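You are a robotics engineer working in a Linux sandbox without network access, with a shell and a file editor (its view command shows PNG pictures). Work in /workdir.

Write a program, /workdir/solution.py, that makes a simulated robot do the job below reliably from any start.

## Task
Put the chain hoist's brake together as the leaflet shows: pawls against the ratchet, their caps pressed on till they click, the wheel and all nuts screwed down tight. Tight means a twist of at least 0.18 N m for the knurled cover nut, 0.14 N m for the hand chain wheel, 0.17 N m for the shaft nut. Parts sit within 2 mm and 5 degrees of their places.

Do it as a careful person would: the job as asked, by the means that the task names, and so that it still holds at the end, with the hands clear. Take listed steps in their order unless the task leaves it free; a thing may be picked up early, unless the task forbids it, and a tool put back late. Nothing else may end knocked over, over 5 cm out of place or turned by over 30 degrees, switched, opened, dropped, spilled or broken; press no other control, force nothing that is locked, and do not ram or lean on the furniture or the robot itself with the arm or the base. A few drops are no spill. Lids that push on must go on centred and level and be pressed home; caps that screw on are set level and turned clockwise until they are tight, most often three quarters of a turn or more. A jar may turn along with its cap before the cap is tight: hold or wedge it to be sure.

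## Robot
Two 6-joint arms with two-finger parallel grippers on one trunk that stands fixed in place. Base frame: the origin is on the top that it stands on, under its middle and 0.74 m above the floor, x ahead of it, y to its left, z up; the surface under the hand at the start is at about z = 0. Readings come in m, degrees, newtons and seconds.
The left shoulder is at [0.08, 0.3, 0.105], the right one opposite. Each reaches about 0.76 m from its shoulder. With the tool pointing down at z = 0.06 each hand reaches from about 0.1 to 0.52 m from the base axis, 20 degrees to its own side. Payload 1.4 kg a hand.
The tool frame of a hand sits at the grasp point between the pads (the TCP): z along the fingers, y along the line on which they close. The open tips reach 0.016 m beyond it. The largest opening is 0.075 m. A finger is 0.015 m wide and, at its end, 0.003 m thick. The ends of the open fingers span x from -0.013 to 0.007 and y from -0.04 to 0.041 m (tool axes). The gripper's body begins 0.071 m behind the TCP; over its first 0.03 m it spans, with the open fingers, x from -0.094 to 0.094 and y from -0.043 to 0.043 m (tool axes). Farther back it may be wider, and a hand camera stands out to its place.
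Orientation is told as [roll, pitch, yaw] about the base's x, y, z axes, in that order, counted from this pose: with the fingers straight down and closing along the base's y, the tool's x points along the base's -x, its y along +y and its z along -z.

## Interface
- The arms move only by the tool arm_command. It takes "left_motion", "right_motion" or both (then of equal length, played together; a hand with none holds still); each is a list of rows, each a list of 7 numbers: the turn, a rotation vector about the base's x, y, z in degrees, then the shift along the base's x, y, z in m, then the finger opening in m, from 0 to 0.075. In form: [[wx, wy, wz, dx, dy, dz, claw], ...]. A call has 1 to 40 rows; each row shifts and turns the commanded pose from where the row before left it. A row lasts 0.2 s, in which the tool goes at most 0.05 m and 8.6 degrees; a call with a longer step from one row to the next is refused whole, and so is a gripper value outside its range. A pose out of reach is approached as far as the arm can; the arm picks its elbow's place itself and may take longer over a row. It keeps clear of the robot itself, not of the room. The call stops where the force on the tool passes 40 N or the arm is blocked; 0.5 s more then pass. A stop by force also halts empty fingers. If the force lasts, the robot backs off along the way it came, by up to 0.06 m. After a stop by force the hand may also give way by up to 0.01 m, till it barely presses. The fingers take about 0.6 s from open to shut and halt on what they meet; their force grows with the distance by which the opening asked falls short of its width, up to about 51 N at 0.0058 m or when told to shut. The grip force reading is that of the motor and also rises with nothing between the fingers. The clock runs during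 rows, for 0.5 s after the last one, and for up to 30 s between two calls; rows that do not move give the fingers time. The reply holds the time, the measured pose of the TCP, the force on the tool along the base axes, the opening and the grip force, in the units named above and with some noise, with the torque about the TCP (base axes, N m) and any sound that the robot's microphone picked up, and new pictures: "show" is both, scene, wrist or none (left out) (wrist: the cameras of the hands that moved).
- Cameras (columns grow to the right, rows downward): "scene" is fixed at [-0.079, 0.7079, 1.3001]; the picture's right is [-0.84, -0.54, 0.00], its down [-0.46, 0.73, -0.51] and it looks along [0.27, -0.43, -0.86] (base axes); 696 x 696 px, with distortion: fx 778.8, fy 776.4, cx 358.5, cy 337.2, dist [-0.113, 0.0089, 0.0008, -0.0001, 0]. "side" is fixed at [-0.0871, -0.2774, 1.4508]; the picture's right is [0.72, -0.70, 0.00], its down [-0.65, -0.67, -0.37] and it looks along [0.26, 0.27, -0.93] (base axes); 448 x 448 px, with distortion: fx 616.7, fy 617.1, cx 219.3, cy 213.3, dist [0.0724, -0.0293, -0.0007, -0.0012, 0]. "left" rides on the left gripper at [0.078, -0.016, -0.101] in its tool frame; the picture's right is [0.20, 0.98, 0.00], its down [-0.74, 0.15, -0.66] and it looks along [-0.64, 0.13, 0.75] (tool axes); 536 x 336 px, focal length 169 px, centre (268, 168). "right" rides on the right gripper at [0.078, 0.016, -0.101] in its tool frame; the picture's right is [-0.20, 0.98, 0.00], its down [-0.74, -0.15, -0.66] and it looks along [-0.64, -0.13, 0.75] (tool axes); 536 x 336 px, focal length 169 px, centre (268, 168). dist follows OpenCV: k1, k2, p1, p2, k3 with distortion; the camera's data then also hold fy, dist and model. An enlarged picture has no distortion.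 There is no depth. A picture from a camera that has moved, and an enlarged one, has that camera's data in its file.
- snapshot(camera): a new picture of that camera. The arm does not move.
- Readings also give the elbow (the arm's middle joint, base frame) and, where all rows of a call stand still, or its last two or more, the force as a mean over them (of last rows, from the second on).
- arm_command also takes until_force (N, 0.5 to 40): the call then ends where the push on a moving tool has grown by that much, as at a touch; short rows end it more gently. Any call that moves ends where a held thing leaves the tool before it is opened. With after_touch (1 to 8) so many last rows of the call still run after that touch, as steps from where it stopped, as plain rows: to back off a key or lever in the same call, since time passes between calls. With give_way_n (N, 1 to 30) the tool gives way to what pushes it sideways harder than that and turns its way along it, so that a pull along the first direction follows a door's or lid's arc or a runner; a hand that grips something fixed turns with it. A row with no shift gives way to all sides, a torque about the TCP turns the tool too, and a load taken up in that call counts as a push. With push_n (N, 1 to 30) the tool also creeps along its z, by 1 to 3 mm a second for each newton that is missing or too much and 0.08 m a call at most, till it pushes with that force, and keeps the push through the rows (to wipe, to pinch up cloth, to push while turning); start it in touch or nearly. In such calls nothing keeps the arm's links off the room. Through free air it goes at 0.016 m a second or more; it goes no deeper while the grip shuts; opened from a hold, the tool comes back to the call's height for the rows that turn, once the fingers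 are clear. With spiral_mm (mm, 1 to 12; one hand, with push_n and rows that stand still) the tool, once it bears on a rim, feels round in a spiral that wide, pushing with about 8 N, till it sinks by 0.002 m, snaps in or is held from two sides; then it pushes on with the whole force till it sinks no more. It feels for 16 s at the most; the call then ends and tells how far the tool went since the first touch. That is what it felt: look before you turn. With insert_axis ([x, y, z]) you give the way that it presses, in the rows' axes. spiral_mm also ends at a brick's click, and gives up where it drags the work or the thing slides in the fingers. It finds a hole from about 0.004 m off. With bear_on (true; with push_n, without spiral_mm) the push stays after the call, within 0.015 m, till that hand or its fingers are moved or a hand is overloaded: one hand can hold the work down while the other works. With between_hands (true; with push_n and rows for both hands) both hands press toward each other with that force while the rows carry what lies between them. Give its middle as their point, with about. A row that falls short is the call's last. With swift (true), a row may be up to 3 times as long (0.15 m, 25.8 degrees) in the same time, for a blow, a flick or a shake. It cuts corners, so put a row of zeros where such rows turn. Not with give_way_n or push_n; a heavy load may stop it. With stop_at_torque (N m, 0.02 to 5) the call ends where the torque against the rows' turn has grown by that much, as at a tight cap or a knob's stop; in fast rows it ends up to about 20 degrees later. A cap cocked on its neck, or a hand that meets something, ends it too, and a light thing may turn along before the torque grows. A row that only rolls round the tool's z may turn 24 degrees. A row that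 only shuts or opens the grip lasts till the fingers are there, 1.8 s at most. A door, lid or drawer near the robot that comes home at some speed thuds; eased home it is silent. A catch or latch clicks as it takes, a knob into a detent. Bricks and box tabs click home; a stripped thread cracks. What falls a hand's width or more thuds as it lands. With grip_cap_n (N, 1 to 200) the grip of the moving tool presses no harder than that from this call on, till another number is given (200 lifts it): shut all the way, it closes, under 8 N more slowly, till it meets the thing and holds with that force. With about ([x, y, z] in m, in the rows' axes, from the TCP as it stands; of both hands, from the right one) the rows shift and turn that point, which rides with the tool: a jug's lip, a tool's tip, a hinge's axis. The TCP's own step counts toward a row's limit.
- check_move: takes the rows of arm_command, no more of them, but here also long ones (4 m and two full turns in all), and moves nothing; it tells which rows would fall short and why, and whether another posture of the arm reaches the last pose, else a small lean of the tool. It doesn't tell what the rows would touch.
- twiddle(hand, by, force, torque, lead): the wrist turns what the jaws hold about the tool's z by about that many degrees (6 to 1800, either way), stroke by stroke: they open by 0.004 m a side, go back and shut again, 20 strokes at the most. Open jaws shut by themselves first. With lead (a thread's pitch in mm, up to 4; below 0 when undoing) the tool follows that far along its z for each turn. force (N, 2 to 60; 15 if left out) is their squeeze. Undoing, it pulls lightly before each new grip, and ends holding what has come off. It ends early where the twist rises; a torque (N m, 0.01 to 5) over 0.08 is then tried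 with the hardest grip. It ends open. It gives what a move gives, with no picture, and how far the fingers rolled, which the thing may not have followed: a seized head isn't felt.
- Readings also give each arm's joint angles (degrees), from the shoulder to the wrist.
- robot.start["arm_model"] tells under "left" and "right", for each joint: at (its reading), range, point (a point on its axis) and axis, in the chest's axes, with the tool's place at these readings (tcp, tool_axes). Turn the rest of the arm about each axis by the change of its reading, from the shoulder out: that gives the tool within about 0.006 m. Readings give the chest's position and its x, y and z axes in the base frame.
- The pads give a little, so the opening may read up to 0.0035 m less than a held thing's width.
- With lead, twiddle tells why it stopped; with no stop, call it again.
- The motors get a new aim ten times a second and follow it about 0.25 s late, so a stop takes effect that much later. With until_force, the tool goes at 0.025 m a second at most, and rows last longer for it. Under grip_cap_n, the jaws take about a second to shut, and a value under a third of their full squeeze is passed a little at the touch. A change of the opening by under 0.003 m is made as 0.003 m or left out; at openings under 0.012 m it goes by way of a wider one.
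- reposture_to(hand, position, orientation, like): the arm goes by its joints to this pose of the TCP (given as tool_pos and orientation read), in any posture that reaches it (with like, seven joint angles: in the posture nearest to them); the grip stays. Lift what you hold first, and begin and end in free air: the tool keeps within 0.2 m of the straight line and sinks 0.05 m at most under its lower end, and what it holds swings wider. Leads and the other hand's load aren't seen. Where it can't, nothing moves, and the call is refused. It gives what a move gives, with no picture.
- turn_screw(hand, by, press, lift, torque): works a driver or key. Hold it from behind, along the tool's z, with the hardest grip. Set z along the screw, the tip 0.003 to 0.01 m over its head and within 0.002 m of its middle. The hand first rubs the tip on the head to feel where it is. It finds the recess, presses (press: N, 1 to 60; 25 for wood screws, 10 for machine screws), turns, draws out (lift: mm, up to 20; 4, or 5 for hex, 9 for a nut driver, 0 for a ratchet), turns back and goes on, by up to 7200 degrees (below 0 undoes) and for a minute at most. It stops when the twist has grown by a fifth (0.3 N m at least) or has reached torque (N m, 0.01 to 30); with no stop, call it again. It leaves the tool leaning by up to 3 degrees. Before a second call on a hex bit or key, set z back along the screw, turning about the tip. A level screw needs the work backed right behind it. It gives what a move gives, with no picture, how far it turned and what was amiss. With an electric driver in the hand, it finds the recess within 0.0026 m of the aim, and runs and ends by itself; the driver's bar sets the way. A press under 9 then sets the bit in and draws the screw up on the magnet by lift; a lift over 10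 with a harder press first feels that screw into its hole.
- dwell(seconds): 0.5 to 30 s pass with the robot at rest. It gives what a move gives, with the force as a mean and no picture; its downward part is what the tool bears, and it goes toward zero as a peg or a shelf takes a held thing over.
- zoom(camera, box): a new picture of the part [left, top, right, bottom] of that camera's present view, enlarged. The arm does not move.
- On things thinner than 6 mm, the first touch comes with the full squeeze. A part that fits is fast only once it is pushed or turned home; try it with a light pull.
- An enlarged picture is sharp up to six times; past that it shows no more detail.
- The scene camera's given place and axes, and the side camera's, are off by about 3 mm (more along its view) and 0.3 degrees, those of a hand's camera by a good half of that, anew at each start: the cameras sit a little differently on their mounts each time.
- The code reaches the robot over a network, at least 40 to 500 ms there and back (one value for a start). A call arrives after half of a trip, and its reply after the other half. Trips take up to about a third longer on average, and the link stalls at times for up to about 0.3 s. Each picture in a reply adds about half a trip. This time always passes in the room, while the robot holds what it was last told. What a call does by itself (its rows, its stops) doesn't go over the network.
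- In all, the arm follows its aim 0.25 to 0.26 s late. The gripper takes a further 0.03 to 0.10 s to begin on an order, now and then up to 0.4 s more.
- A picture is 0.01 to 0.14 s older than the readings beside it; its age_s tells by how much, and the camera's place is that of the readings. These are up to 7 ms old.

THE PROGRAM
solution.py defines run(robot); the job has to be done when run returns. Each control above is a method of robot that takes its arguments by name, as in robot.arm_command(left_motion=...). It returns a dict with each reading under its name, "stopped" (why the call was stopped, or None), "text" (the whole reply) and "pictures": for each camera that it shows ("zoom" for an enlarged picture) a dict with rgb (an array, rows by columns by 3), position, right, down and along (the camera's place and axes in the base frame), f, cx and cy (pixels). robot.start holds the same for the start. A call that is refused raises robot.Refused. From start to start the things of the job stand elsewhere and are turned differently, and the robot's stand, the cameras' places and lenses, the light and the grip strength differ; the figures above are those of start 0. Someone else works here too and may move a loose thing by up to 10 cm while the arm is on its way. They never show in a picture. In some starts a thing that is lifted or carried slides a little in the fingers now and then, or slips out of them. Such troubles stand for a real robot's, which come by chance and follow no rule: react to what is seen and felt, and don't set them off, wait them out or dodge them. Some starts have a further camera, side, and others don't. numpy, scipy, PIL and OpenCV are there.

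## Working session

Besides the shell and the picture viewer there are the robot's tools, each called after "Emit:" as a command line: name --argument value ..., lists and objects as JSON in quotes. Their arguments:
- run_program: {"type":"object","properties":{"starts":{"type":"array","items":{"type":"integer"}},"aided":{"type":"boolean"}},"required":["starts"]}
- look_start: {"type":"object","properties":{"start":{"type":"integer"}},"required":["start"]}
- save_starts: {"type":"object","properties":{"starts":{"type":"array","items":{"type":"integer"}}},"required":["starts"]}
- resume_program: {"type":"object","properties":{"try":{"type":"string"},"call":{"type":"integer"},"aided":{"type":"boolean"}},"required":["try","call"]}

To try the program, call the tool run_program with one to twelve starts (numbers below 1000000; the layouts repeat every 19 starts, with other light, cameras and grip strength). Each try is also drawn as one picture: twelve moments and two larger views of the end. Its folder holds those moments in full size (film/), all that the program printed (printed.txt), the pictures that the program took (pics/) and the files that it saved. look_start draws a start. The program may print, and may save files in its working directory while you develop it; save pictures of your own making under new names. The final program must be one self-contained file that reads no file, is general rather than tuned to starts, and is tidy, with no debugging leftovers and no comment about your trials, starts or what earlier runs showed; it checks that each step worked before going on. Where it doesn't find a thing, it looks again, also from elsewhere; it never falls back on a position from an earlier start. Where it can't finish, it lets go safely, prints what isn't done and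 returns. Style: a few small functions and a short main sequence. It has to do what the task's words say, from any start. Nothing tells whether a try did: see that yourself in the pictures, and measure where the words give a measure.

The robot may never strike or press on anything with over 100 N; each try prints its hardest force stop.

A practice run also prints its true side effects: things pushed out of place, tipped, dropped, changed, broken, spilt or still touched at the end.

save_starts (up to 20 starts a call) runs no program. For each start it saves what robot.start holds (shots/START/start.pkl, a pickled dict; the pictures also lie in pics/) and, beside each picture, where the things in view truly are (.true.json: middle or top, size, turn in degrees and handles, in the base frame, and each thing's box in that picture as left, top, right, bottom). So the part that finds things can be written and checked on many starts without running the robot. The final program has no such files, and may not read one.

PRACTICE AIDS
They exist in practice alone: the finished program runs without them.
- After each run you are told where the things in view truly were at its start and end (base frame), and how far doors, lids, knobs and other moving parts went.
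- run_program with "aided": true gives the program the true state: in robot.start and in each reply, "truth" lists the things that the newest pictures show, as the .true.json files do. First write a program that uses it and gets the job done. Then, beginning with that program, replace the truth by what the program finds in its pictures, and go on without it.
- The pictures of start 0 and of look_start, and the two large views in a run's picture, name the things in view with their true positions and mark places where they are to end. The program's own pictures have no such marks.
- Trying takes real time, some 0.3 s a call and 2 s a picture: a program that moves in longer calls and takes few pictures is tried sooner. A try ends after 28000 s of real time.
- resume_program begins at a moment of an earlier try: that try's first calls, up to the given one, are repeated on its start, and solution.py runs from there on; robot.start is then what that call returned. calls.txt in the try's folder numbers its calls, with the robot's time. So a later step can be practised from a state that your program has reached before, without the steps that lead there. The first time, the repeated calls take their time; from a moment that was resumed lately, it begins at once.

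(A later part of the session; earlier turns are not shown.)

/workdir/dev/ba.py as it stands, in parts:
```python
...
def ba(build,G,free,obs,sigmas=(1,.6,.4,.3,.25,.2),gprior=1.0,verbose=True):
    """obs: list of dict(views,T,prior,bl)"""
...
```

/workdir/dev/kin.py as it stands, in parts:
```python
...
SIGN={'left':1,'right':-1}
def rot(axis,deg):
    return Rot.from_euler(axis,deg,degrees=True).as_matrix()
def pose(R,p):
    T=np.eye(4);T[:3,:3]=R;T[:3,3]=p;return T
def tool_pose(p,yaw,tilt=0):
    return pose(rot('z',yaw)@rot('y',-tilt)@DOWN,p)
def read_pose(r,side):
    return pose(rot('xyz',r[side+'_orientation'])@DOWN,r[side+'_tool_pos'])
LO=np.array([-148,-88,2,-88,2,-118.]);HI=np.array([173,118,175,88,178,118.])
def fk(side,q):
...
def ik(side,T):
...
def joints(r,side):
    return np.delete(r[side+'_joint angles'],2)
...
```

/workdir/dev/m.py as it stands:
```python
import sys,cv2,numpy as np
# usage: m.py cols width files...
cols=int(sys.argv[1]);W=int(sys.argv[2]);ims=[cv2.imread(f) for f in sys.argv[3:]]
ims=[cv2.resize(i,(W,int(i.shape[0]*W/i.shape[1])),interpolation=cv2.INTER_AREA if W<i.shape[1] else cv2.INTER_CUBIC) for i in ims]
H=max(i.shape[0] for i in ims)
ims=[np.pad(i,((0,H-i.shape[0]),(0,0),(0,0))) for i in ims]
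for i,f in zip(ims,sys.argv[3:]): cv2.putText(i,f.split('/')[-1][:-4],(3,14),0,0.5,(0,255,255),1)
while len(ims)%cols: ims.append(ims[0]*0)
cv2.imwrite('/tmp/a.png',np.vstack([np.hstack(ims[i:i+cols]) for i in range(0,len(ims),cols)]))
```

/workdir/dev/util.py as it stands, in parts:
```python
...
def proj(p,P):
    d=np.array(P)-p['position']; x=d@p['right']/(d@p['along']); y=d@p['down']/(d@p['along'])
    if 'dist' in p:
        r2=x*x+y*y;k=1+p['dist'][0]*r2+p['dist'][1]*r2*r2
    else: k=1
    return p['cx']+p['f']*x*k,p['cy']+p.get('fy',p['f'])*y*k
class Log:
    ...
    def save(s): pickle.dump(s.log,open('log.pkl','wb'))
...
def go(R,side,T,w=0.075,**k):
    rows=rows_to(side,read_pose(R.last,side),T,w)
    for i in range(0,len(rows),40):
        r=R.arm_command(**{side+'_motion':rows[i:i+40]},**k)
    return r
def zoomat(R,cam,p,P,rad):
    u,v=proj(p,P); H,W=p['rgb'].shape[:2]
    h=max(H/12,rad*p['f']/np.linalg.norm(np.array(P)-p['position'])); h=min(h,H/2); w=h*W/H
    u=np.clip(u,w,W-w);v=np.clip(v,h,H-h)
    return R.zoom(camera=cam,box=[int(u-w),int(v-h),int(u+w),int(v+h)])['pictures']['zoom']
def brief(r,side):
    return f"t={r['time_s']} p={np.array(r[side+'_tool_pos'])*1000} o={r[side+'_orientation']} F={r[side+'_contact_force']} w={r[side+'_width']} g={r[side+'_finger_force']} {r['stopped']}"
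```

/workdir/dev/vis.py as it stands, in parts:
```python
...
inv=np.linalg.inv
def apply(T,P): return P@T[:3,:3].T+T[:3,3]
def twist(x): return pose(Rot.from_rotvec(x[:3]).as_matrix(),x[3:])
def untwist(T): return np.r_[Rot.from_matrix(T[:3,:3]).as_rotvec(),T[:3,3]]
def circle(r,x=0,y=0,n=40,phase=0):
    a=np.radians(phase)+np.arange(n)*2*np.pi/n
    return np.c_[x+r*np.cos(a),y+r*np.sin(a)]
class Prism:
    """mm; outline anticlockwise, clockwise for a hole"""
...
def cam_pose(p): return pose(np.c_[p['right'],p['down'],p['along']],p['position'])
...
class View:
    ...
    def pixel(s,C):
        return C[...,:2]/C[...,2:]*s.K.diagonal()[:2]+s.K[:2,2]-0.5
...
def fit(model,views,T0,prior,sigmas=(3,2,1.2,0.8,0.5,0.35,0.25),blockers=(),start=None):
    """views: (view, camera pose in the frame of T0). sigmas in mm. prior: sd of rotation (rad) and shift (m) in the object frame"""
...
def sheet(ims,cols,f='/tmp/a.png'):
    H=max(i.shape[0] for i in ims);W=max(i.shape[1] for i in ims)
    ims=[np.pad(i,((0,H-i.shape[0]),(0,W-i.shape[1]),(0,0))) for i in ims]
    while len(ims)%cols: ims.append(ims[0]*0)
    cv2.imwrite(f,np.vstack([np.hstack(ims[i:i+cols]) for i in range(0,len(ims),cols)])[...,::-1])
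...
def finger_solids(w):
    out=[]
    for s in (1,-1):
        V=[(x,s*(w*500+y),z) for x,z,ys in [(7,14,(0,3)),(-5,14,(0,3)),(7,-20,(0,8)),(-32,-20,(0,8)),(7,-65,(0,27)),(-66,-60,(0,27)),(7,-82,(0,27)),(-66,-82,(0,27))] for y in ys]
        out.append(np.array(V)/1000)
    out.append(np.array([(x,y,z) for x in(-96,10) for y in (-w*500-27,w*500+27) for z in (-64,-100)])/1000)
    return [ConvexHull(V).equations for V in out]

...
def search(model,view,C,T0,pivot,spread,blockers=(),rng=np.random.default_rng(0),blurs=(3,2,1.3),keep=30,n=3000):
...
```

View /tmp/a.png

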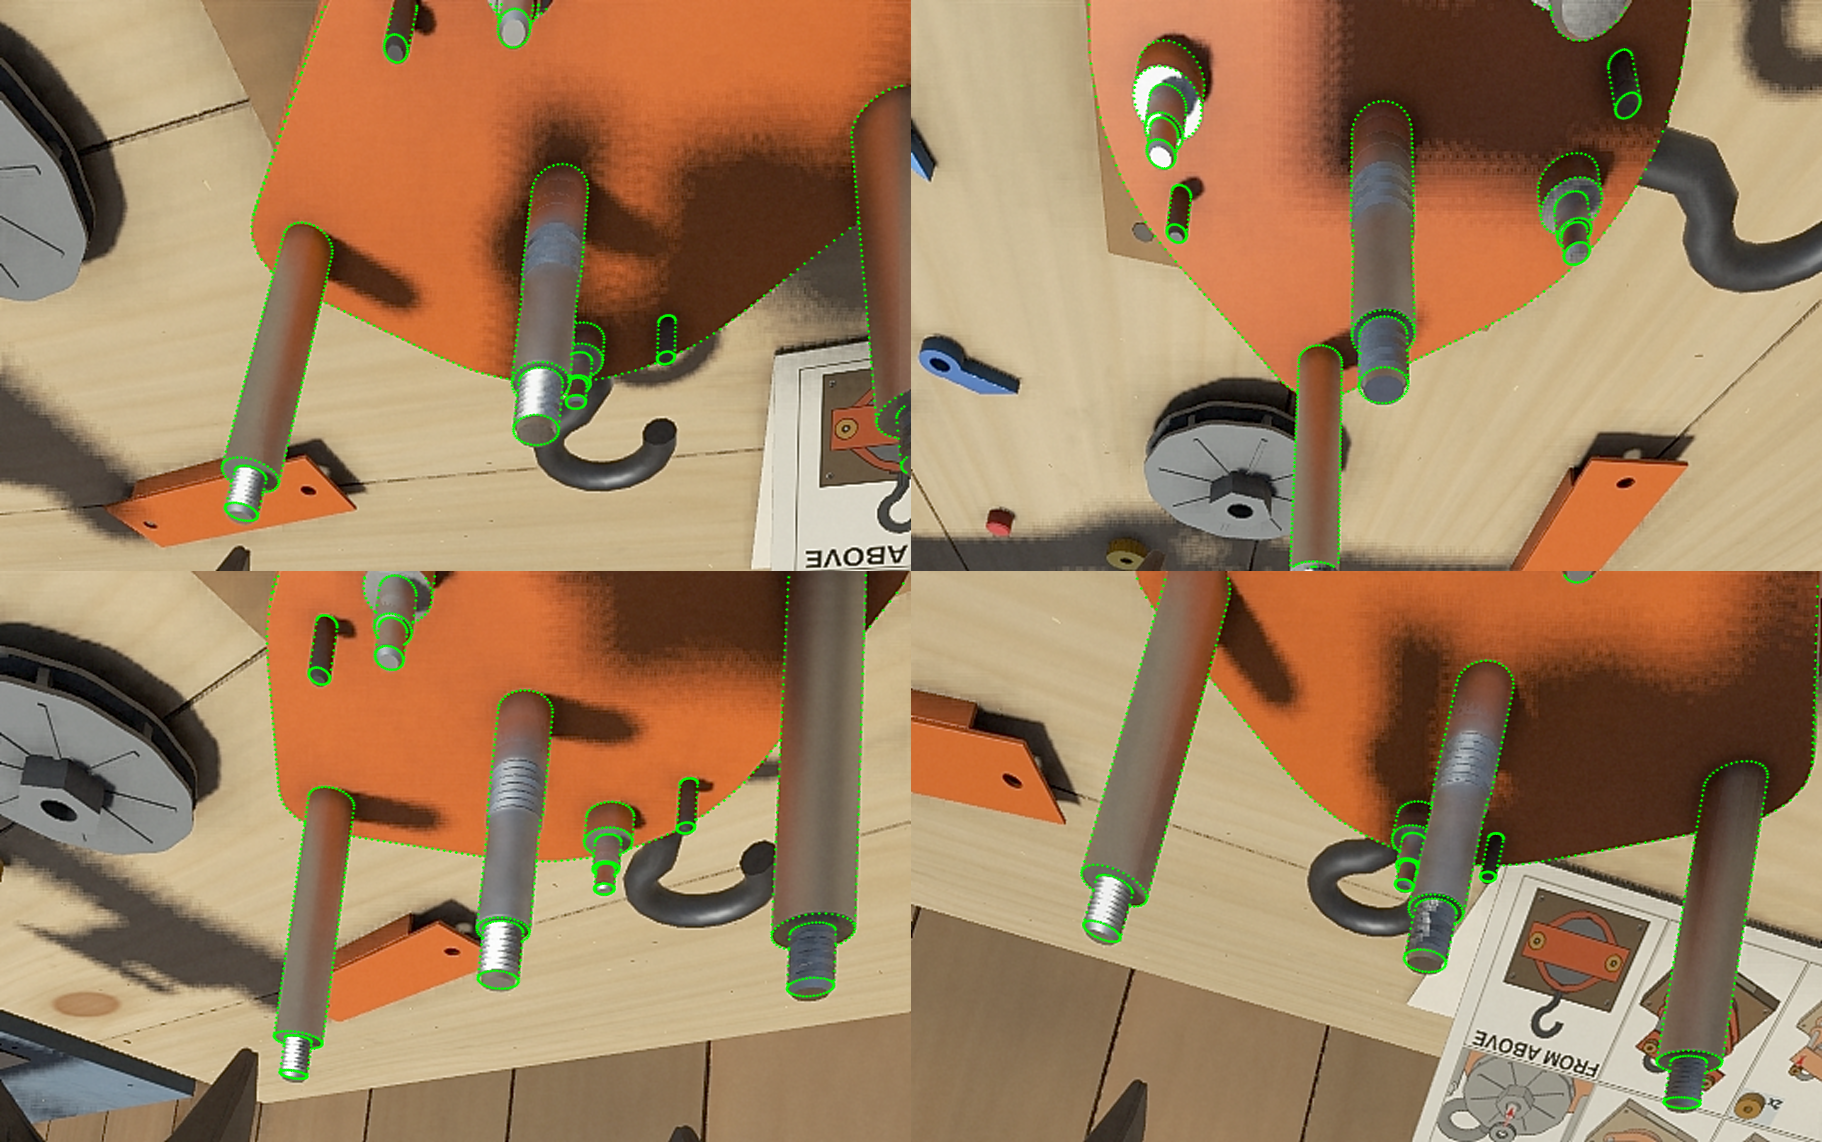

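```bash
cd /workdir; cat > dev/t6.py <<'E'
from util import *
from vis import *
from scipy.optimize import least_squares
L=pickle.load(open('/workdir/runs/008_start1/log.pkl','rb'))
res=pickle.load(open('/tmp/res2.pkl','rb'))
D=[]
for i,side,T in res:
    if side!='left': continue
    r=L[i][2];Tt=read_pose(r,side);C=cam_pose(r['pictures'][side])
    D.append((ik(side,Tt),inv(Tt)@C,inv(T)@C,joints(r,side),r['pictures'][side]['age_s']))
print(np.array([np.r_[d[1][:3,3]*1000,np.degrees(untwist(inv(D[0][1])@d[1])[:3])] for d in D]).std(0))
def grav(q):
    a=np.radians(q[1]);b=np.radians(q[1]+q[2]-90);c=np.radians(q[1]+q[2]+q[3]-180)
    t4=-np.sin(c);t3=np.cos(b)+0.3*t4;t2=t3+1.2*np.sin(a)
    return np.array([0,t2,t3,t4,np.sin(np.radians(q[4]-90)),0])
for mode in ('off','off+he','off+he+grav','off+he+gain'):
    def f(x,raw=False):
        H=pose(rot('z',x[2]),[0.359+x[0]/1000,0.148+x[1]/1000,x[3]/1000]);o=[]
        for q,he,Ch,_,_ in D:
            qq=q+x[4:10]
            if 'grav' in mode: qq=qq+x[16:22]*grav(q)
            if 'gain' in mode: qq=qq+x[16:22]*(q-D[0][0])/60
            T=fk('left',qq)
            if 'he' in mode: T=T@twist(np.r_[np.radians(x[10:13]),x[13:16]/1000])
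            e=untwist(inv(T)@H@Ch@inv(he));o.append(np.r_[np.degrees(e[:3]),e[3:]*1000])
        if raw: return np.array(o)
        return np.r_[(np.array(o)/[.15,.15,.15,.4,.4,.4]).ravel(),x/np.r_[3,3,.3,1,[5]*6,[.3]*3,[2]*3,[2]*6]]
    s=least_squares(f,np.zeros(22))
    print(mode,s.x.round(2));print('   rms',f(s.x,1).std(0).round(2))
    if mode=='off+he+grav': print(f(s.x,1).round(2))
E
cd dev; time python3 t6.py
```

```text
[0.1475 0.2146 0.18   0.0446 0.0353 0.0494]
off [26.46 -1.45 -0.63 -0.16 -0.08 -0.44  1.95 -7.39 -2.28 -0.36  0.    0.    0.    0.    0.    0.    0.    0.    0.    0.    0.    0.  ]
   rms [0.19 0.21 0.08 1.37 0.75 1.12]
off+he [24.65 -1.79 -0.56  0.76 -0.49 -0.41  1.86 -7.19 -2.51 -0.66 -0.04 -0.12  0.06  0.42 -3.6  -1.21  0.    0.    0.    0.    0.    0.  ]
   rms [0.19 0.2  0.07 0.72 0.67 0.59]
off+he+grav [24.4  -1.65 -0.56  0.76 -0.5  -0.36  2.92 -7.28 -2.51 -0.66 -0.04 -0.15  0.06  0.4  -3.6  -1.29 -0.   -0.1  -0.9   0.25 -0.03  0.  ]
   rms [0.19 0.2  0.07 0.73 0.67 0.59]
[[-0.05 -0.05  0.15  0.85 -0.76  0.07]
 [ 0.12 -0.13 -0.04  0.17  0.73  0.09]
 [ 0.12 -0.06 -0.07  0.69  0.68 -0.07]
 [-0.06  0.16  0.05 -0.43 -0.5   0.29]
 [-0.02  0.17 -0.04 -0.01  0.29 -0.5 ]
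 [-0.08 -0.02 -0.05  0.09  0.86 -0.03]
 [-0.12 -0.22  0.03 -0.29 -0.16  0.37]
 [-0.51  0.57  0.05 -2.19 -1.65  1.66]
 [-0.08  0.01 -0.11 -0.03  0.44 -0.41]
 [ 0.21 -0.13 -0.04  0.14  0.22 -0.42]
 [ 0.22 -0.1   0.08  0.73 -0.39 -0.76]
 [ 0.18 -0.15  0.04  0.03 -0.19 -0.56]
 [ 0.08 -0.09 -0.03  0.27  0.28  0.22]]
off+he+gain [22.8  -0.83 -0.56  1.14 -0.5  -0.9   2.35 -7.2  -2.51 -0.66 -0.04 -0.08  0.06  0.4  -3.61 -1.53  0.55 -0.25 -0.69 -0.55  0.2   0.03]
   rms [0.19 0.21 0.07 0.73 0.62 0.61]
real	0m1.770s
user	0m1.883s
sys	0m0.072s
```

```bash
cd /workdir; D=runs/008_start1; python3 dev/m.py 3 536 $(ls $D/pics/*zoom.png | tail -n 7) $D/pics/055_zoom.png $D/pics/082_right.png
```

```text
(no output)
```

View /tmp/a.png

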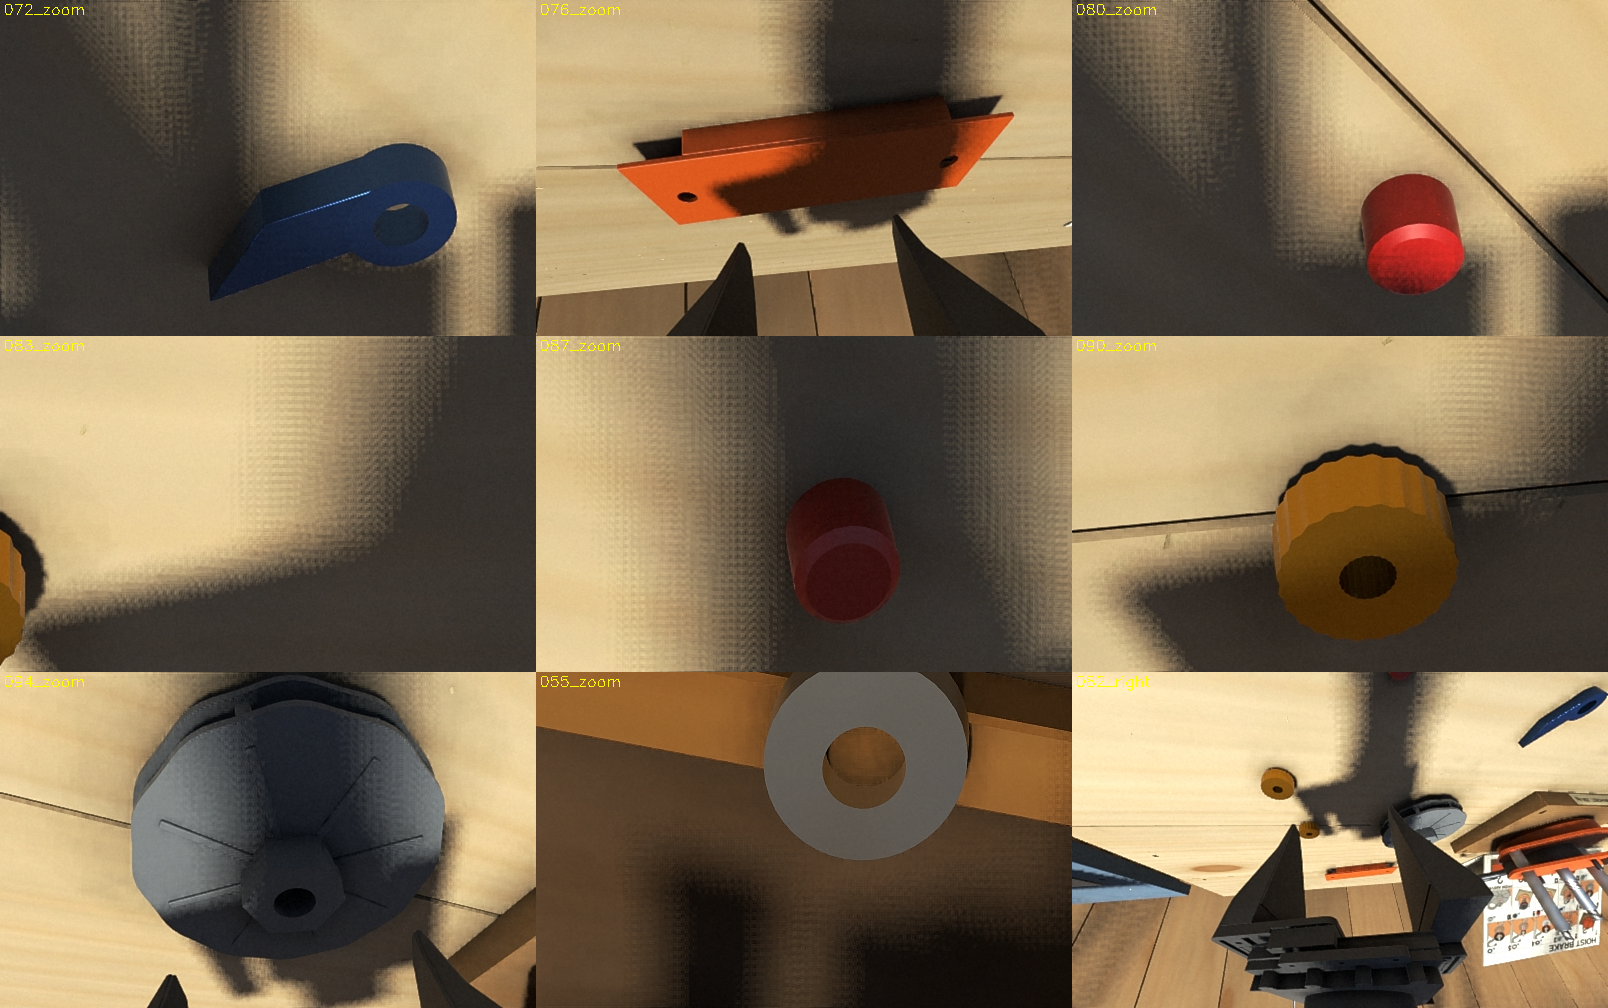

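```bash
cd /workdir
cat > dev/cal.py <<'E'
from util import *
from vis import *
def hull(*c):
    P=np.vstack(c);return P[ConvexHull(P).vertices]
def hoist_model(z=76):
    m=[Prism(hull(circle(63.9,n=48),circle(15.9,0,70,24),circle(15.9,0,-70,24)),z-5,z)]
    m+=[Prism(circle(6.9),z,z+30,top=False),Prism(circle(6.4),z+30,z+59,False),Prism(circle(4.9),z+59,z+71.5)]
    for s in (1,-1):
        m+=[Prism(circle(7,0,s*70),z,z+76.1),Prism(circle(3.9,0,s*70),z+76.1,z+86.6)]
        m+=[Prism(circle(7,s*47),z,z+8),Prism(circle(3.9,s*47),z+8,z+16.7),Prism(circle(2.9,s*47),z+16.7,z+23),Prism(circle(2.4,s*44.56,s*24.97),z,z+13.3)]
    return m
HOIST=hoist_model()
def az(side,P): return np.degrees(np.arctan2(P[1]-0.3*SIGN[side],P[0]-0.06))
class Cal:
    def __init__(s,side,start):
        s.side=side;s.x=np.zeros(15)
        s.P=np.diag(np.r_[1,1,2,5,4,2,[0.015]*3,[0.003]*3,[0.002]*3]**2)
        s.he=inv(read_pose(start,side))@cam_pose(start['pictures'][side])
    def tool(s,q,x=None):
        x=s.x if x is None else x
        T=fk(s.side,q+x[:6]);T[:3,3]+=x[6:9];return T
    def cam(s,q,x=None):
        x=s.x if x is None else x
        return s.tool(q,x)@twist(x[9:])@s.he
    def update(s,q,C,sd):
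        x=s.x.copy();sc=np.sqrt(np.diag(s.P))*1e-3
        for _ in range(4):
            h=lambda x:untwist(inv(C)@s.cam(q,x))
            e=h(x);J=np.array([(h(x+d)-e)/k for d,k in zip(np.diag(sc),sc)]).T
            K=s.P@J.T@inv(J@s.P@J.T+np.diag(np.array(sd)**2))
            x=s.x-K@(e+J@(s.x-x))
        s.x=x;s.P=s.P-K@J@s.P
    def reading(s,T):
        T=T.copy();T[:3,3]-=s.x[6:9];q=ik(s.side,T)
        if q is None: return None
        q=q-s.x[:6]
        return fk(s.side,q) if (q>LO+1).all() and (q<HI-1).all() else None
def qread(r,side): return ik(side,read_pose(r,side))
def zoomcam(R,side,p,C,P,rad):
    q=dict(p,position=C[:3,3],right=C[:3,0],down=C[:3,1],along=C[:3,2])
    return zoomat(R,side,q,P,rad)
def find_hoist_scene(R):
    r=R.snapshot(camera='scene');p=r['pictures']['scene']
    g=np.mgrid[0.1:0.6:0.004,-0.35:0.4:0.004].reshape(2,-1).T
    G=np.c_[g,np.full(len(g),0.06)]
    u,v=proj(p,G); u=np.clip(u.astype(int),0,695); v=np.clip(v.astype(int),0,695)
    c=p['rgb'][v,u].astype(float)
    m=((c[:,0]>1.6*c[:,1])&(c[:,0]>2.3*c[:,2])&(c[:,0]>60)).reshape(125,-1).astype(np.float32)
    sc=cv2.GaussianBlur(m,(0,0),9); P=G[np.argmax(sc)]
    z=View(zoomat(R,'scene',p,P+[0,0,0.03],0.125))
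    best=None
    for yaw in (-60,-30,0,30,60,90):
        H=pose(rot('z',yaw),[P[0],P[1],0])
        for T in search(HOIST,z,z.T,H,H,np.array([0,0,.2,.012,.012,0]),blurs=(7,4,2),n=900)[:2]:
            c=fit(HOIST,[(z,z.T)],T,[.003,.003,.1,.02,.02,.002],(2.5,1.2,.6))
            if best is None or c[1]>best[1]: best=c
    T=best[0];yaw=np.degrees(np.arctan2(T[1,0],T[0,0]))
    p3=apply(T,np.array([0,0,.09]))
    print('hoist',p3.round(4),round(yaw,1),round(best[1],2))
    return pose(rot('z',yaw),[p3[0],p3[1],0])
def look_hoist(R,cal,H,wide):
    side=cal.side;r=R.snapshot(camera=side);p=r['pictures'][side];q=qread(R.last,side)
    C=cal.cam(q);Tt=cal.tool(q);v=View(p);bl=[(Tt,pl,0.003) for pl in finger_solids(R.last[side+'_width'])]
    Ts=search(HOIST,v,C,H,Tt,np.array([.06,.06,.06,.01,.01,.01])*wide,bl)
    T=max((fit(HOIST,[(v,C)],T,[.1]*3+[.02]*3,(2.5,1.5,0.8),bl) for T in Ts[:12:4]),key=lambda c:c[1])[0]
    z=View(zoomcam(R,side,p,C,apply(T,np.array([0,0,.11])),0.075))
    T,sc,n,_=fit(HOIST,[(v,C),(z,C)],T,[.1]*3+[.02]*3,(1,.6,.4,.3),bl)
    C2=H@inv(T)@C;e=untwist(inv(C)@C2)
    print(side,round(sc,2),np.degrees(e[:3]).round(2),(e[3:]*1000).round(1),file=LOG)
    R.log.append(('hoistfit',dict(side=side,q=q,C=inv(H)@C2,score=sc,H=H),{}))
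    if sc>0.45: cal.update(q,C2,[.002]*3+[.0005]*3)
LOG=open('dev.txt','w')
E
cat > solution.py <<'E'
import sys; sys.path.insert(0,'/workdir/dev')
from cal import *
def run(robot):
    R=Log(robot)
    for side in SIGN: go(R,side,tool_pose([0.09,0.63*SIGN[side],0.14],85*SIGN[side]))
    H=find_hoist_scene(R);Hp=H[:3,3]
    for side in ('left','right'):
        s=SIGN[side];cal=Cal(side,robot.start)
        go(R,side,tool_pose([0.33,0.3*s,0.26],0,30))
        wide=1
        for dy,tilt,z,back in [(0,30,.21,0.08),(25,30,.2,0.06),(-25,30,.2,0.06),(45,25,.2,0.04),(-45,25,.2,0.04),(0,20,.2,0.05)]:
            a=az(side,Hp)+dy
            back+=max(0,np.hypot(Hp[0]-.06,Hp[1]-.3*s)-0.48)
            T=cal.reading(tool_pose(Hp+[0,0,z]-back*np.array([np.cos(np.radians(a)),np.sin(np.radians(a)),0]),a,tilt))
            if T is None: continue
            go(R,side,T);look_hoist(R,cal,H,wide);wide=0.4
        print(side,cal.x*np.r_[[1]*6,[1000]*3,[57]*3,[1000]*3],file=LOG)
        go(R,side,tool_pose([0.3,0.3*s,0.23],0,25))
        for t in robot.start['truth']:
            P=np.array(t['centre'])
            if 'rest' in t['name'] or (side=='left')!=(t['foot_top_z'][0]>0.01): continue
            for dy,tl,up in ((0,15,0.02),(50,25,0.03),(-50,20,0.03)):
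                a=az(side,P)+dy;u=np.array([np.cos(np.radians(a)),np.sin(np.radians(a)),0])
                if np.hypot(P[0]-.06,P[1]-.3*s)>0.46: tl=35
                Q=P*[1,1,0]+[0,0,t['foot_top_z'][1]+up+0.016]-u*0.03
                if np.linalg.norm((Q-0.13*u-Hp)[:2])<0.15 or np.linalg.norm((Q-Hp)[:2])<0.16 or np.linalg.norm((Q-0.13*u)[:2])<0.1 or np.linalg.norm((Q-0.13*u)[:2]-[.06,.3*s])<0.09: continue
                T=cal.reading(tool_pose(Q,a,tl));T2=cal.reading(tool_pose(Q+[0,0,.05],a,tl))
                if T is None or T2 is None: continue
                go(R,side,T2)
                r=go(R,side,T);C=cal.cam(qread(r,side))
                z=zoomcam(R,side,robot.start['pictures'][side],C,P,0.014+0.45*max(t['size']))
                R.log.append(('part',dict(side=side,q=qread(r,side),C=C,tool=cal.tool(qread(r,side)),t=t,pic=z),{}))
                go(R,side,T2)
        go(R,side,tool_pose([0.25,0.4*s,0.2],30*s,25))
        go(R,side,tool_pose([0.09,0.63*s,0.14],85*s))
    R.save();LOG.flush()
E
```

```text
(no output)
```

Emit:
run_program --starts '[0,5,16]' --aided true

```text
start 0: the program ran to its end; ended at 254 s after 190 calls; force stops 5, the hardest at 50 N; side effects: none; picture: runs/009_start0/film.png
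truly, at the start (base frame, m): brake hub middle [0.356, 0.449, 0.03], turned -123.0 degrees; friction disc middle [0.433, 0.403, 0.023], turned -123.0 degrees; friction disc middle [0.387, 0.331, 0.023], turned -123.0 degrees; bronze bush middle [0.313, 0.382, 0.024], turned -123.0 degrees; ratchet ring middle [0.338, 0.256, 0.024], turned -123.0 degrees; check washer middle [0.272, 0.32, 0.023], turned -123.0 degrees; pawl middle [0.218, -0.125, 0.004], turned -79.0 degrees; pawl middle [0.311, -0.098, 0.004], turned -75.0 degrees; wheel guard middle [0.45, -0.26, 0.009], turned 173.0 degrees; pawl cap middle [0.317, -0.181, 0.006], turned -78.0 degrees; knurled cover nut middle [0.382, -0.164, 0.007], turned -86.0 degrees; pawl cap middle [0.127, -0.219, 0.006], turned 119.0 degrees; knurled cover nut middle [0.279, -0.396, 0.007], turned 31.0 degrees; hand chain wheel middle [0.499, -0.104, 0.02], turned -2.0 degrees; shaft nut middle [0.1, -0.002, 0.006], turned -113.0 degrees; brake parts rest middle [0.348, 0.354, 0.011], turned -123.0 degrees
truly, at the end (base frame, m): brake hub middle [0.356, 0.449, 0.03], turned -123.0 degrees; friction disc middle [0.433, 0.403, 0.023], turned -123.0 degrees; friction disc middle [0.387, 0.331, 0.023], turned -123.0 degrees; bronze bush middle [0.313, 0.382, 0.024], turned -123.0 degrees; ratchet ring middle [0.338, 0.256, 0.024], turned -123.0 degrees; check washer middle [0.272, 0.32, 0.023], turned -123.0 degrees; pawl middle [0.218, -0.125, 0.004], turned -79.0 degrees; pawl middle [0.311, -0.098, 0.004], turned -75.0 degrees; wheel guard middle [0.45, -0.26, 0.009], turned 173.0 degrees; pawl cap middle [0.317, -0.181, 0.006], turned -78.0 degrees; knurled cover nut middle [0.382, -0.164, 0.007], turned -86.0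 degrees; pawl cap middle [0.127, -0.219, 0.006], turned 119.0 degrees; knurled cover nut middle [0.279, -0.396, 0.007], turned 31.0 degrees; hand chain wheel middle [0.499, -0.104, 0.02], turned -2.0 degrees; shaft nut middle [0.1, -0.002, 0.006], turned -113.0 degrees; chalk flask middle [0.1, -0.98, 0.051], turned -90.0 degrees
hoist [0.3641 0.0403 0.0999] -0.3 0.84

start 5: the program ran to its end; ended at 270 s after 186 calls; force stops 0; side effects: none; picture: runs/009_start5/film.png
truly, at the start (base frame, m): brake hub middle [0.338, 0.421, 0.03], turned -94.0 degrees; friction disc middle [0.428, 0.418, 0.023], turned -94.0 degrees; friction disc middle [0.422, 0.332, 0.023], turned -94.0 degrees; bronze bush middle [0.332, 0.341, 0.024], turned -94.0 degrees; ratchet ring middle [0.416, 0.243, 0.024], turned -94.0 degrees; check washer middle [0.327, 0.266, 0.023], turned -94.0 degrees; pawl middle [0.2, -0.046, 0.004], turned -63.0 degrees; pawl middle [0.367, -0.109, 0.004], turned -116.0 degrees; wheel guard middle [0.594, -0.266, 0.009], turned -3.0 degrees; pawl cap middle [0.155, -0.237, 0.006], turned -164.0 degrees; knurled cover nut middle [0.307, -0.248, 0.007], turned 11.0 degrees; pawl cap middle [0.227, -0.192, 0.006], turned 2.0 degrees; knurled cover nut middle [0.202, -0.362, 0.007], turned 164.0 degrees; hand chain wheel middle [0.492, -0.053, 0.02], turned -126.0 degrees; shaft nut middle [0.179, -0.108, 0.006], turned -47.0 degrees; brake parts rest middle [0.377, 0.333, 0.011], turned -94.0 degrees
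truly, at the end (base frame, m): brake hub middle [0.338, 0.421, 0.03], turned -94.0 degrees; friction disc middle [0.428, 0.418, 0.023], turned -94.0 degrees; friction disc middle [0.422, 0.332, 0.023], turned -94.0 degrees; bronze bush middle [0.332, 0.341, 0.024], turned -94.0 degrees; ratchet ring middle [0.416, 0.243, 0.024], turned -94.0 degrees; check washer middle [0.327, 0.266, 0.023], turned -94.0 degrees; pawl middle [0.2, -0.046, 0.004], turned -63.0 degrees; pawl middle [0.367, -0.109, 0.004], turned -116.0 degrees; wheel guard middle [0.594, -0.266, 0.009], turned -3.0 degrees; pawl cap middle [0.155, -0.237, 0.006], turned -164.0 degrees; knurled cover nut middle [0.307, -0.248, 0.007], turned 11.0 degrees; pawl cap middle [0.227, -0.192, 0.006], turned 2.0 degrees; knurled cover nut middle [0.202, -0.362, 0.007], turned 164.0 degrees; hand chain wheel middle [0.492, -0.053, 0.02], turned -126.0 degrees; shaft nut middle [0.179, -0.108, 0.006], turned -47.0 degrees; chalk flask middle [0.1, -0.98, 0.051], turned -90.0 degrees
hoist [0.3623 0.0497 0.1007] 0.1 0.81

start 16: the program ran to its end; ended at 301 s after 186 calls; force stops 1, the hardest at 40 N; side effects: none; picture: runs/009_start16/film.png
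truly, at the start (base frame, m): brake hub middle [0.257, 0.378, 0.03], turned -75.0 degrees; friction disc middle [0.343, 0.405, 0.023], turned -75.0 degrees; friction disc middle [0.365, 0.322, 0.023], turned -75.0 degrees; bronze bush middle [0.278, 0.301, 0.024], turned -75.0 degrees; ratchet ring middle [0.389, 0.236, 0.024], turned -75.0 degrees; check washer middle [0.297, 0.229, 0.023], turned -75.0 degrees; pawl middle [0.307, -0.156, 0.004], turned -63.0 degrees; pawl middle [0.357, -0.092, 0.004], turned -88.0 degrees; wheel guard middle [0.276, -0.428, 0.009], turned -164.0 degrees; pawl cap middle [0.261, -0.28, 0.006], turned 32.0 degrees; knurled cover nut middle [0.472, -0.24, 0.007], turned -142.0 degrees; pawl cap middle [0.252, -0.197, 0.006], turned -116.0 degrees; knurled cover nut middle [0.307, -0.256, 0.007], turned 152.0 degrees; hand chain wheel middle [0.449, -0.111, 0.02], turned -6.0 degrees; shaft nut middle [0.175, -0.009, 0.006], turned -78.0 degrees; brake parts rest middle [0.322, 0.308, 0.011], turned -75.0 degrees
truly, at the end (base frame, m): brake hub middle [0.257, 0.378, 0.03], turned -75.0 degrees; friction disc middle [0.343, 0.405, 0.023], turned -75.0 degrees; friction disc middle [0.365, 0.322, 0.023], turned -75.0 degrees; bronze bush middle [0.278, 0.301, 0.024], turned -75.0 degrees; ratchet ring middle [0.389, 0.236, 0.024], turned -75.0 degrees; check washer middle [0.297, 0.229, 0.023], turned -75.0 degrees; pawl middle [0.307, -0.156, 0.004], turned -63.0 degrees; pawl middle [0.357, -0.092, 0.004], turned -88.0 degrees; wheel guard middle [0.276, -0.428, 0.009], turned -164.0 degrees; pawl cap middle [0.261, -0.28, 0.006], turned 32.0 degrees; knurled cover nut middle [0.472, -0.24, 0.007], turned -142.0 degrees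; pawl cap middle [0.252, -0.197, 0.006], turned -116.0 degrees; knurled cover nut middle [0.307, -0.256, 0.007], turned 152.0 degrees; hand chain wheel middle [0.449, -0.111, 0.02], turned -6.0 degrees; shaft nut middle [0.175, -0.009, 0.006], turned -78.0 degrees; chalk flask middle [0.1, -0.98, 0.051], turned -90.0 degrees
hoist [0.3753 0.0487 0.0956] 0.1 0.72
```

```bash
cd /workdir; cat runs/009*/dev.txt
```

```text
left 0.51 [ 0.03 -0.99 -1.31] [-6.  -6.9 11.4]
left 0.5 [-0.03  0.04  0.1 ] [1.5 0.1 1.1]
left 0.5 [-0.06 -0.04 -0.03] [-0.4  0.6  0.6]
left 0.52 [-0.07  0.07 -0.16] [ 1.2 -1.4  0.5]
left 0.5 [-0.07  0.05  0.15] [-0.   0.7  0.3]
left 0.52 [ 0.08  0.   -0.19] [1.1 0.  0.7]
left [ -0.1853   0.299   -0.4253  -0.1618  -1.5305   0.2094   0.3205  -6.3449 -11.0133   0.095   -0.023   -0.003   -3.2509   0.8397   1.4097]
right 0.64 [ 0.74 -2.34 -1.99] [ -9.3 -11.4   0.6]
right 0.64 [0.33 0.03 0.01] [-0.2  1.3  0.7]
right 0.64 [ 0.17 -0.09 -0.2 ] [ 0.3 -1.3  0.9]
right 0.65 [-0.02 -0.15  0.16] [ 0.2  0.2 -0.4]
right [ 0.3369  0.1671  1.2684  0.1165  3.1304  0.3652  2.8963 -4.4356 -5.4913 -0.0574 -0.0537  0.008   1.0496 -0.8252 -0.0253]
left 0.7 [-0.93 -0.64 -1.85] [ 1.2 -5.4 11.8]
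left 0.71 [0.02 0.07 0.01] [-0.5 -0.3  0.8]
left 0.7 [0.05 0.08 0.19] [-0.3  1.   0.4]
left 0.68 [ 0.08  0.26 -0.08] [-0.6 -0.7  0.7]
left 0.71 [0.   0.06 0.04] [-0.4  0.9  0.3]
left 0.71 [-0.01  0.01 -0.17] [ 0.9  0.1 -0.1]
left [-0.4185  0.333   0.5715 -2.2682 -1.5432  0.6961  4.126   1.5579 -5.7897  0.0123  0.1149 -0.0038 -0.4401 -0.2448 -0.1985]
right 0.59 [-2.91  2.64 -4.66] [-8.2 -5.5 19.8]
right 0.58 [-0.28 -0.17 -0.07] [1.7 0.1 0.7]
right 0.58 [ 0.01 -0.09 -0.26] [-1.  -0.8  0.4]
right 0.61 [-0.1  -0.12  0.01] [ 0.9 -0.4  0.8]
right [ 0.3589  0.0544  0.3036 -2.9948  1.7293 -4.9327  0.6141  4.3329 -9.2895  0.1365 -0.0773 -0.0246 -3.2017 -1.5933  1.5512]
left 0.55 [ 2.08 -0.67  2.31] [  8.5 -10.4   5.3]
left 0.57 [ 0.08 -0.07 -0.03] [-0.5 -0.4 -0.3]
left 0.58 [-0.25  0.23  0.05] [-1.4  0.7 -0.7]
left 0.57 [-0.14  0.09 -0.09] [-0.8 -0.3 -0.1]
left 0.56 [0.04 0.02 0.02] [ 0.1  1.7 -0.5]
left 0.57 [ 0.04  0.21 -0.14] [-0.1 -0.5  0.5]
left [ 0.2581 -0.1051  1.7463  0.454   0.7721 -1.8346  6.5754 -1.6379 -6.5654 -0.0363  0.0578  0.0139  0.4904 -0.1165 -0.2674]
right 0.6 [-1.72 -0.56  1.88] [  6.6 -10.6   2.1]
right 0.63 [ 0.03 -0.06 -0.02] [-0.1  0.4  1.4]
right 0.62 [ 0.13 -0.1  -0.13] [-1.4 -0.9  1.8]
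right 0.56 [-0.24 -0.01 -0.01] [ 0.5  0.3 -0.2]
right [-0.1431 -0.0405  0.7856 -2.5469 -0.4614  1.6442 -9.2556 -2.8581 -6.7277  0.0383 -0.0462  0.0195 -1.4695 -1.2475  0.8172]
```

```bash
cd /workdir; cat > dev/t7.py <<'E'
from util import *
for s in (0,16):
    L=pickle.load(open(f'/workdir/runs/009_start{s}/log.pkl','rb'))
    for i,(n,k,r) in enumerate(L):
        if r.get('stopped'):
            side='left' if 'left_motion' in k else 'right'
            print(s,i,side,brief(r,side),joints(r,side))
    for i,(n,k,r) in enumerate(L):
        if n=='part': print(k['t']['name'][:6],end=' ')
print(r and '')
E
cd dev; python3 t7.py
```

```text
0 226 right t=235.6 p=[407.3 -50.3 162.3] o=[-18.4, -23.1, 83.1] F=[-1.8, -4.7, -3.2] w=0.0715 g=0.2 stopped in row 9 (right hand): the force on the tool passed its limit at 45 N (the readings are from after the stop); the commanded pose is now the measured one [ 38.7  15.   82.   53.8  88.  -40.1]
0 227 right t=237.0 p=[407.1 -50.8 177.5] o=[-33.1, -17.8, 84.8] F=[2.0, -1.0, 2.2] w=0.0713 g=0.1 stopped in row 4 (right hand): the force on the tool passed its limit at 45 N (the readings are from after the stop); the commanded pose is now the measured one [ 45.   10.9  88.2  46.5 104.8 -39.1]
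0 230 right t=238.6 p=[392.7 -43.  196.1] o=[-44.9, -16.4, 84.8] F=[-1.5, -5.4, -2.4] w=0.0717 g=0.1 stopped in row 5 (right hand): the force on the tool passed its limit at 47 N (the readings are from after the stop); the commanded pose is now the measured one [ 51.9   7.1  93.9  40.  119.  -36.5]
0 231 right t=240.4 p=[375.  -16.6 217.6] o=[-51.4, -6.8, 103.5] F=[1.1, 1.5, 0.6] w=0.0715 g=0.2 stopped in row 7 (right hand): the force on the tool passed its limit at 50 N (the readings are from after the stop); the commanded pose is now the measured one [ 57.4   2.7  98.9  33.7 119.3 -55.1]
0 232 right t=242.0 p=[361.1  -5.2 209.4] o=[-52.6, 2.4, 113.5] F=[-4.3, -5.0, -0.5] w=0.0719 g=0.5 stopped in row 6 (right hand): the force on the tool passed its limit at 43 N (the readings are from after the stop); the commanded pose is now the measured one [ 60.7   0.8 104.9  28.9 120.  -66.8]
brake  brake  brake  fricti fricti fricti fricti fricti fricti bronze bronze bronze ratche ratche ratche check  check  pawl pawl pawl pawl wheel  wheel  wheel  pawl c pawl c pawl c knurle knurle knurle pawl c knurle knurle hand c hand c shaft  shaft  16 137 right t=179.7 p=[ 318.5 -113.4   83.5] o=[2.8, -12.0, 29.6] F=[-3.3, -1.8, -2.0] w=0.0751 g=0.0 stopped in row 2 (right hand): the force on the tool passed its limit at 40 N (the readings are from after the stop); the commanded pose is now the measured one [ 34.3   9.1 103.4  55.3  88.2   4.5]
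brake  brake  fricti fricti fricti fricti fricti fricti bronze bronze ratche ratche check  check  pawl pawl pawl pawl pawl wheel  wheel  wheel  pawl c pawl c knurle knurle knurle pawl c pawl c knurle knurle knurle hand c hand c shaft  shaft  
```

```bash
cd /workdir; cat > dev/t8.py <<'E'
from cal import *
def parts():
    out=[]
    for s in (0,5,16):
        L=pickle.load(open(f'/workdir/runs/009_start{s}/log.pkl','rb'))
        out+=[dict(k,start=s) for n,k,r in L if n=='part']
    return out
def rect(v,C,T,z,half,n=450):
    g=np.linspace(-half,half,n);X,Y=np.meshgrid(g,-g)
    uv=v.pixel(apply(inv(C)@T,np.dstack([X,Y,X*0+z])/1000))
    im=cv2.remap(v.rgb,uv[...,0].astype('f'),uv[...,1].astype('f'),cv2.INTER_CUBIC)
    im=(255*(im/255)**0.55).astype(np.uint8)
    st=5 if half<45 else 10
    for t in range(-200,200,st):
        k=int(round((t+half)/(2*half)*(n-1)))
        if 0<=k<n:
            im[k,::5]=im[::5,k]=(255,0,0) if t==0 else (0,255,255)
    return im
if __name__=='__main__':
    P=parts();ims=[]
    for nm,half,idx in (('pawl',30,(0,4,9)),('ratchet ring',38,(0,3)),('hand chain wheel',65,(0,2)),('wheel guard',100,(0,))):
        Q=[k for k in P if k['t']['name']==nm]
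        for i in idx:
            k=Q[i];t=k['t']
            ims.append(rect(View(k['pic']),k['C'],pose(rot('z',t['yaw']),t['centre'][:2]+[0]),t['foot_top_z'][1]*1000,half))
    sheet(ims,4)
E
cd dev; python3 t8.py
```

```text
(no output)
```

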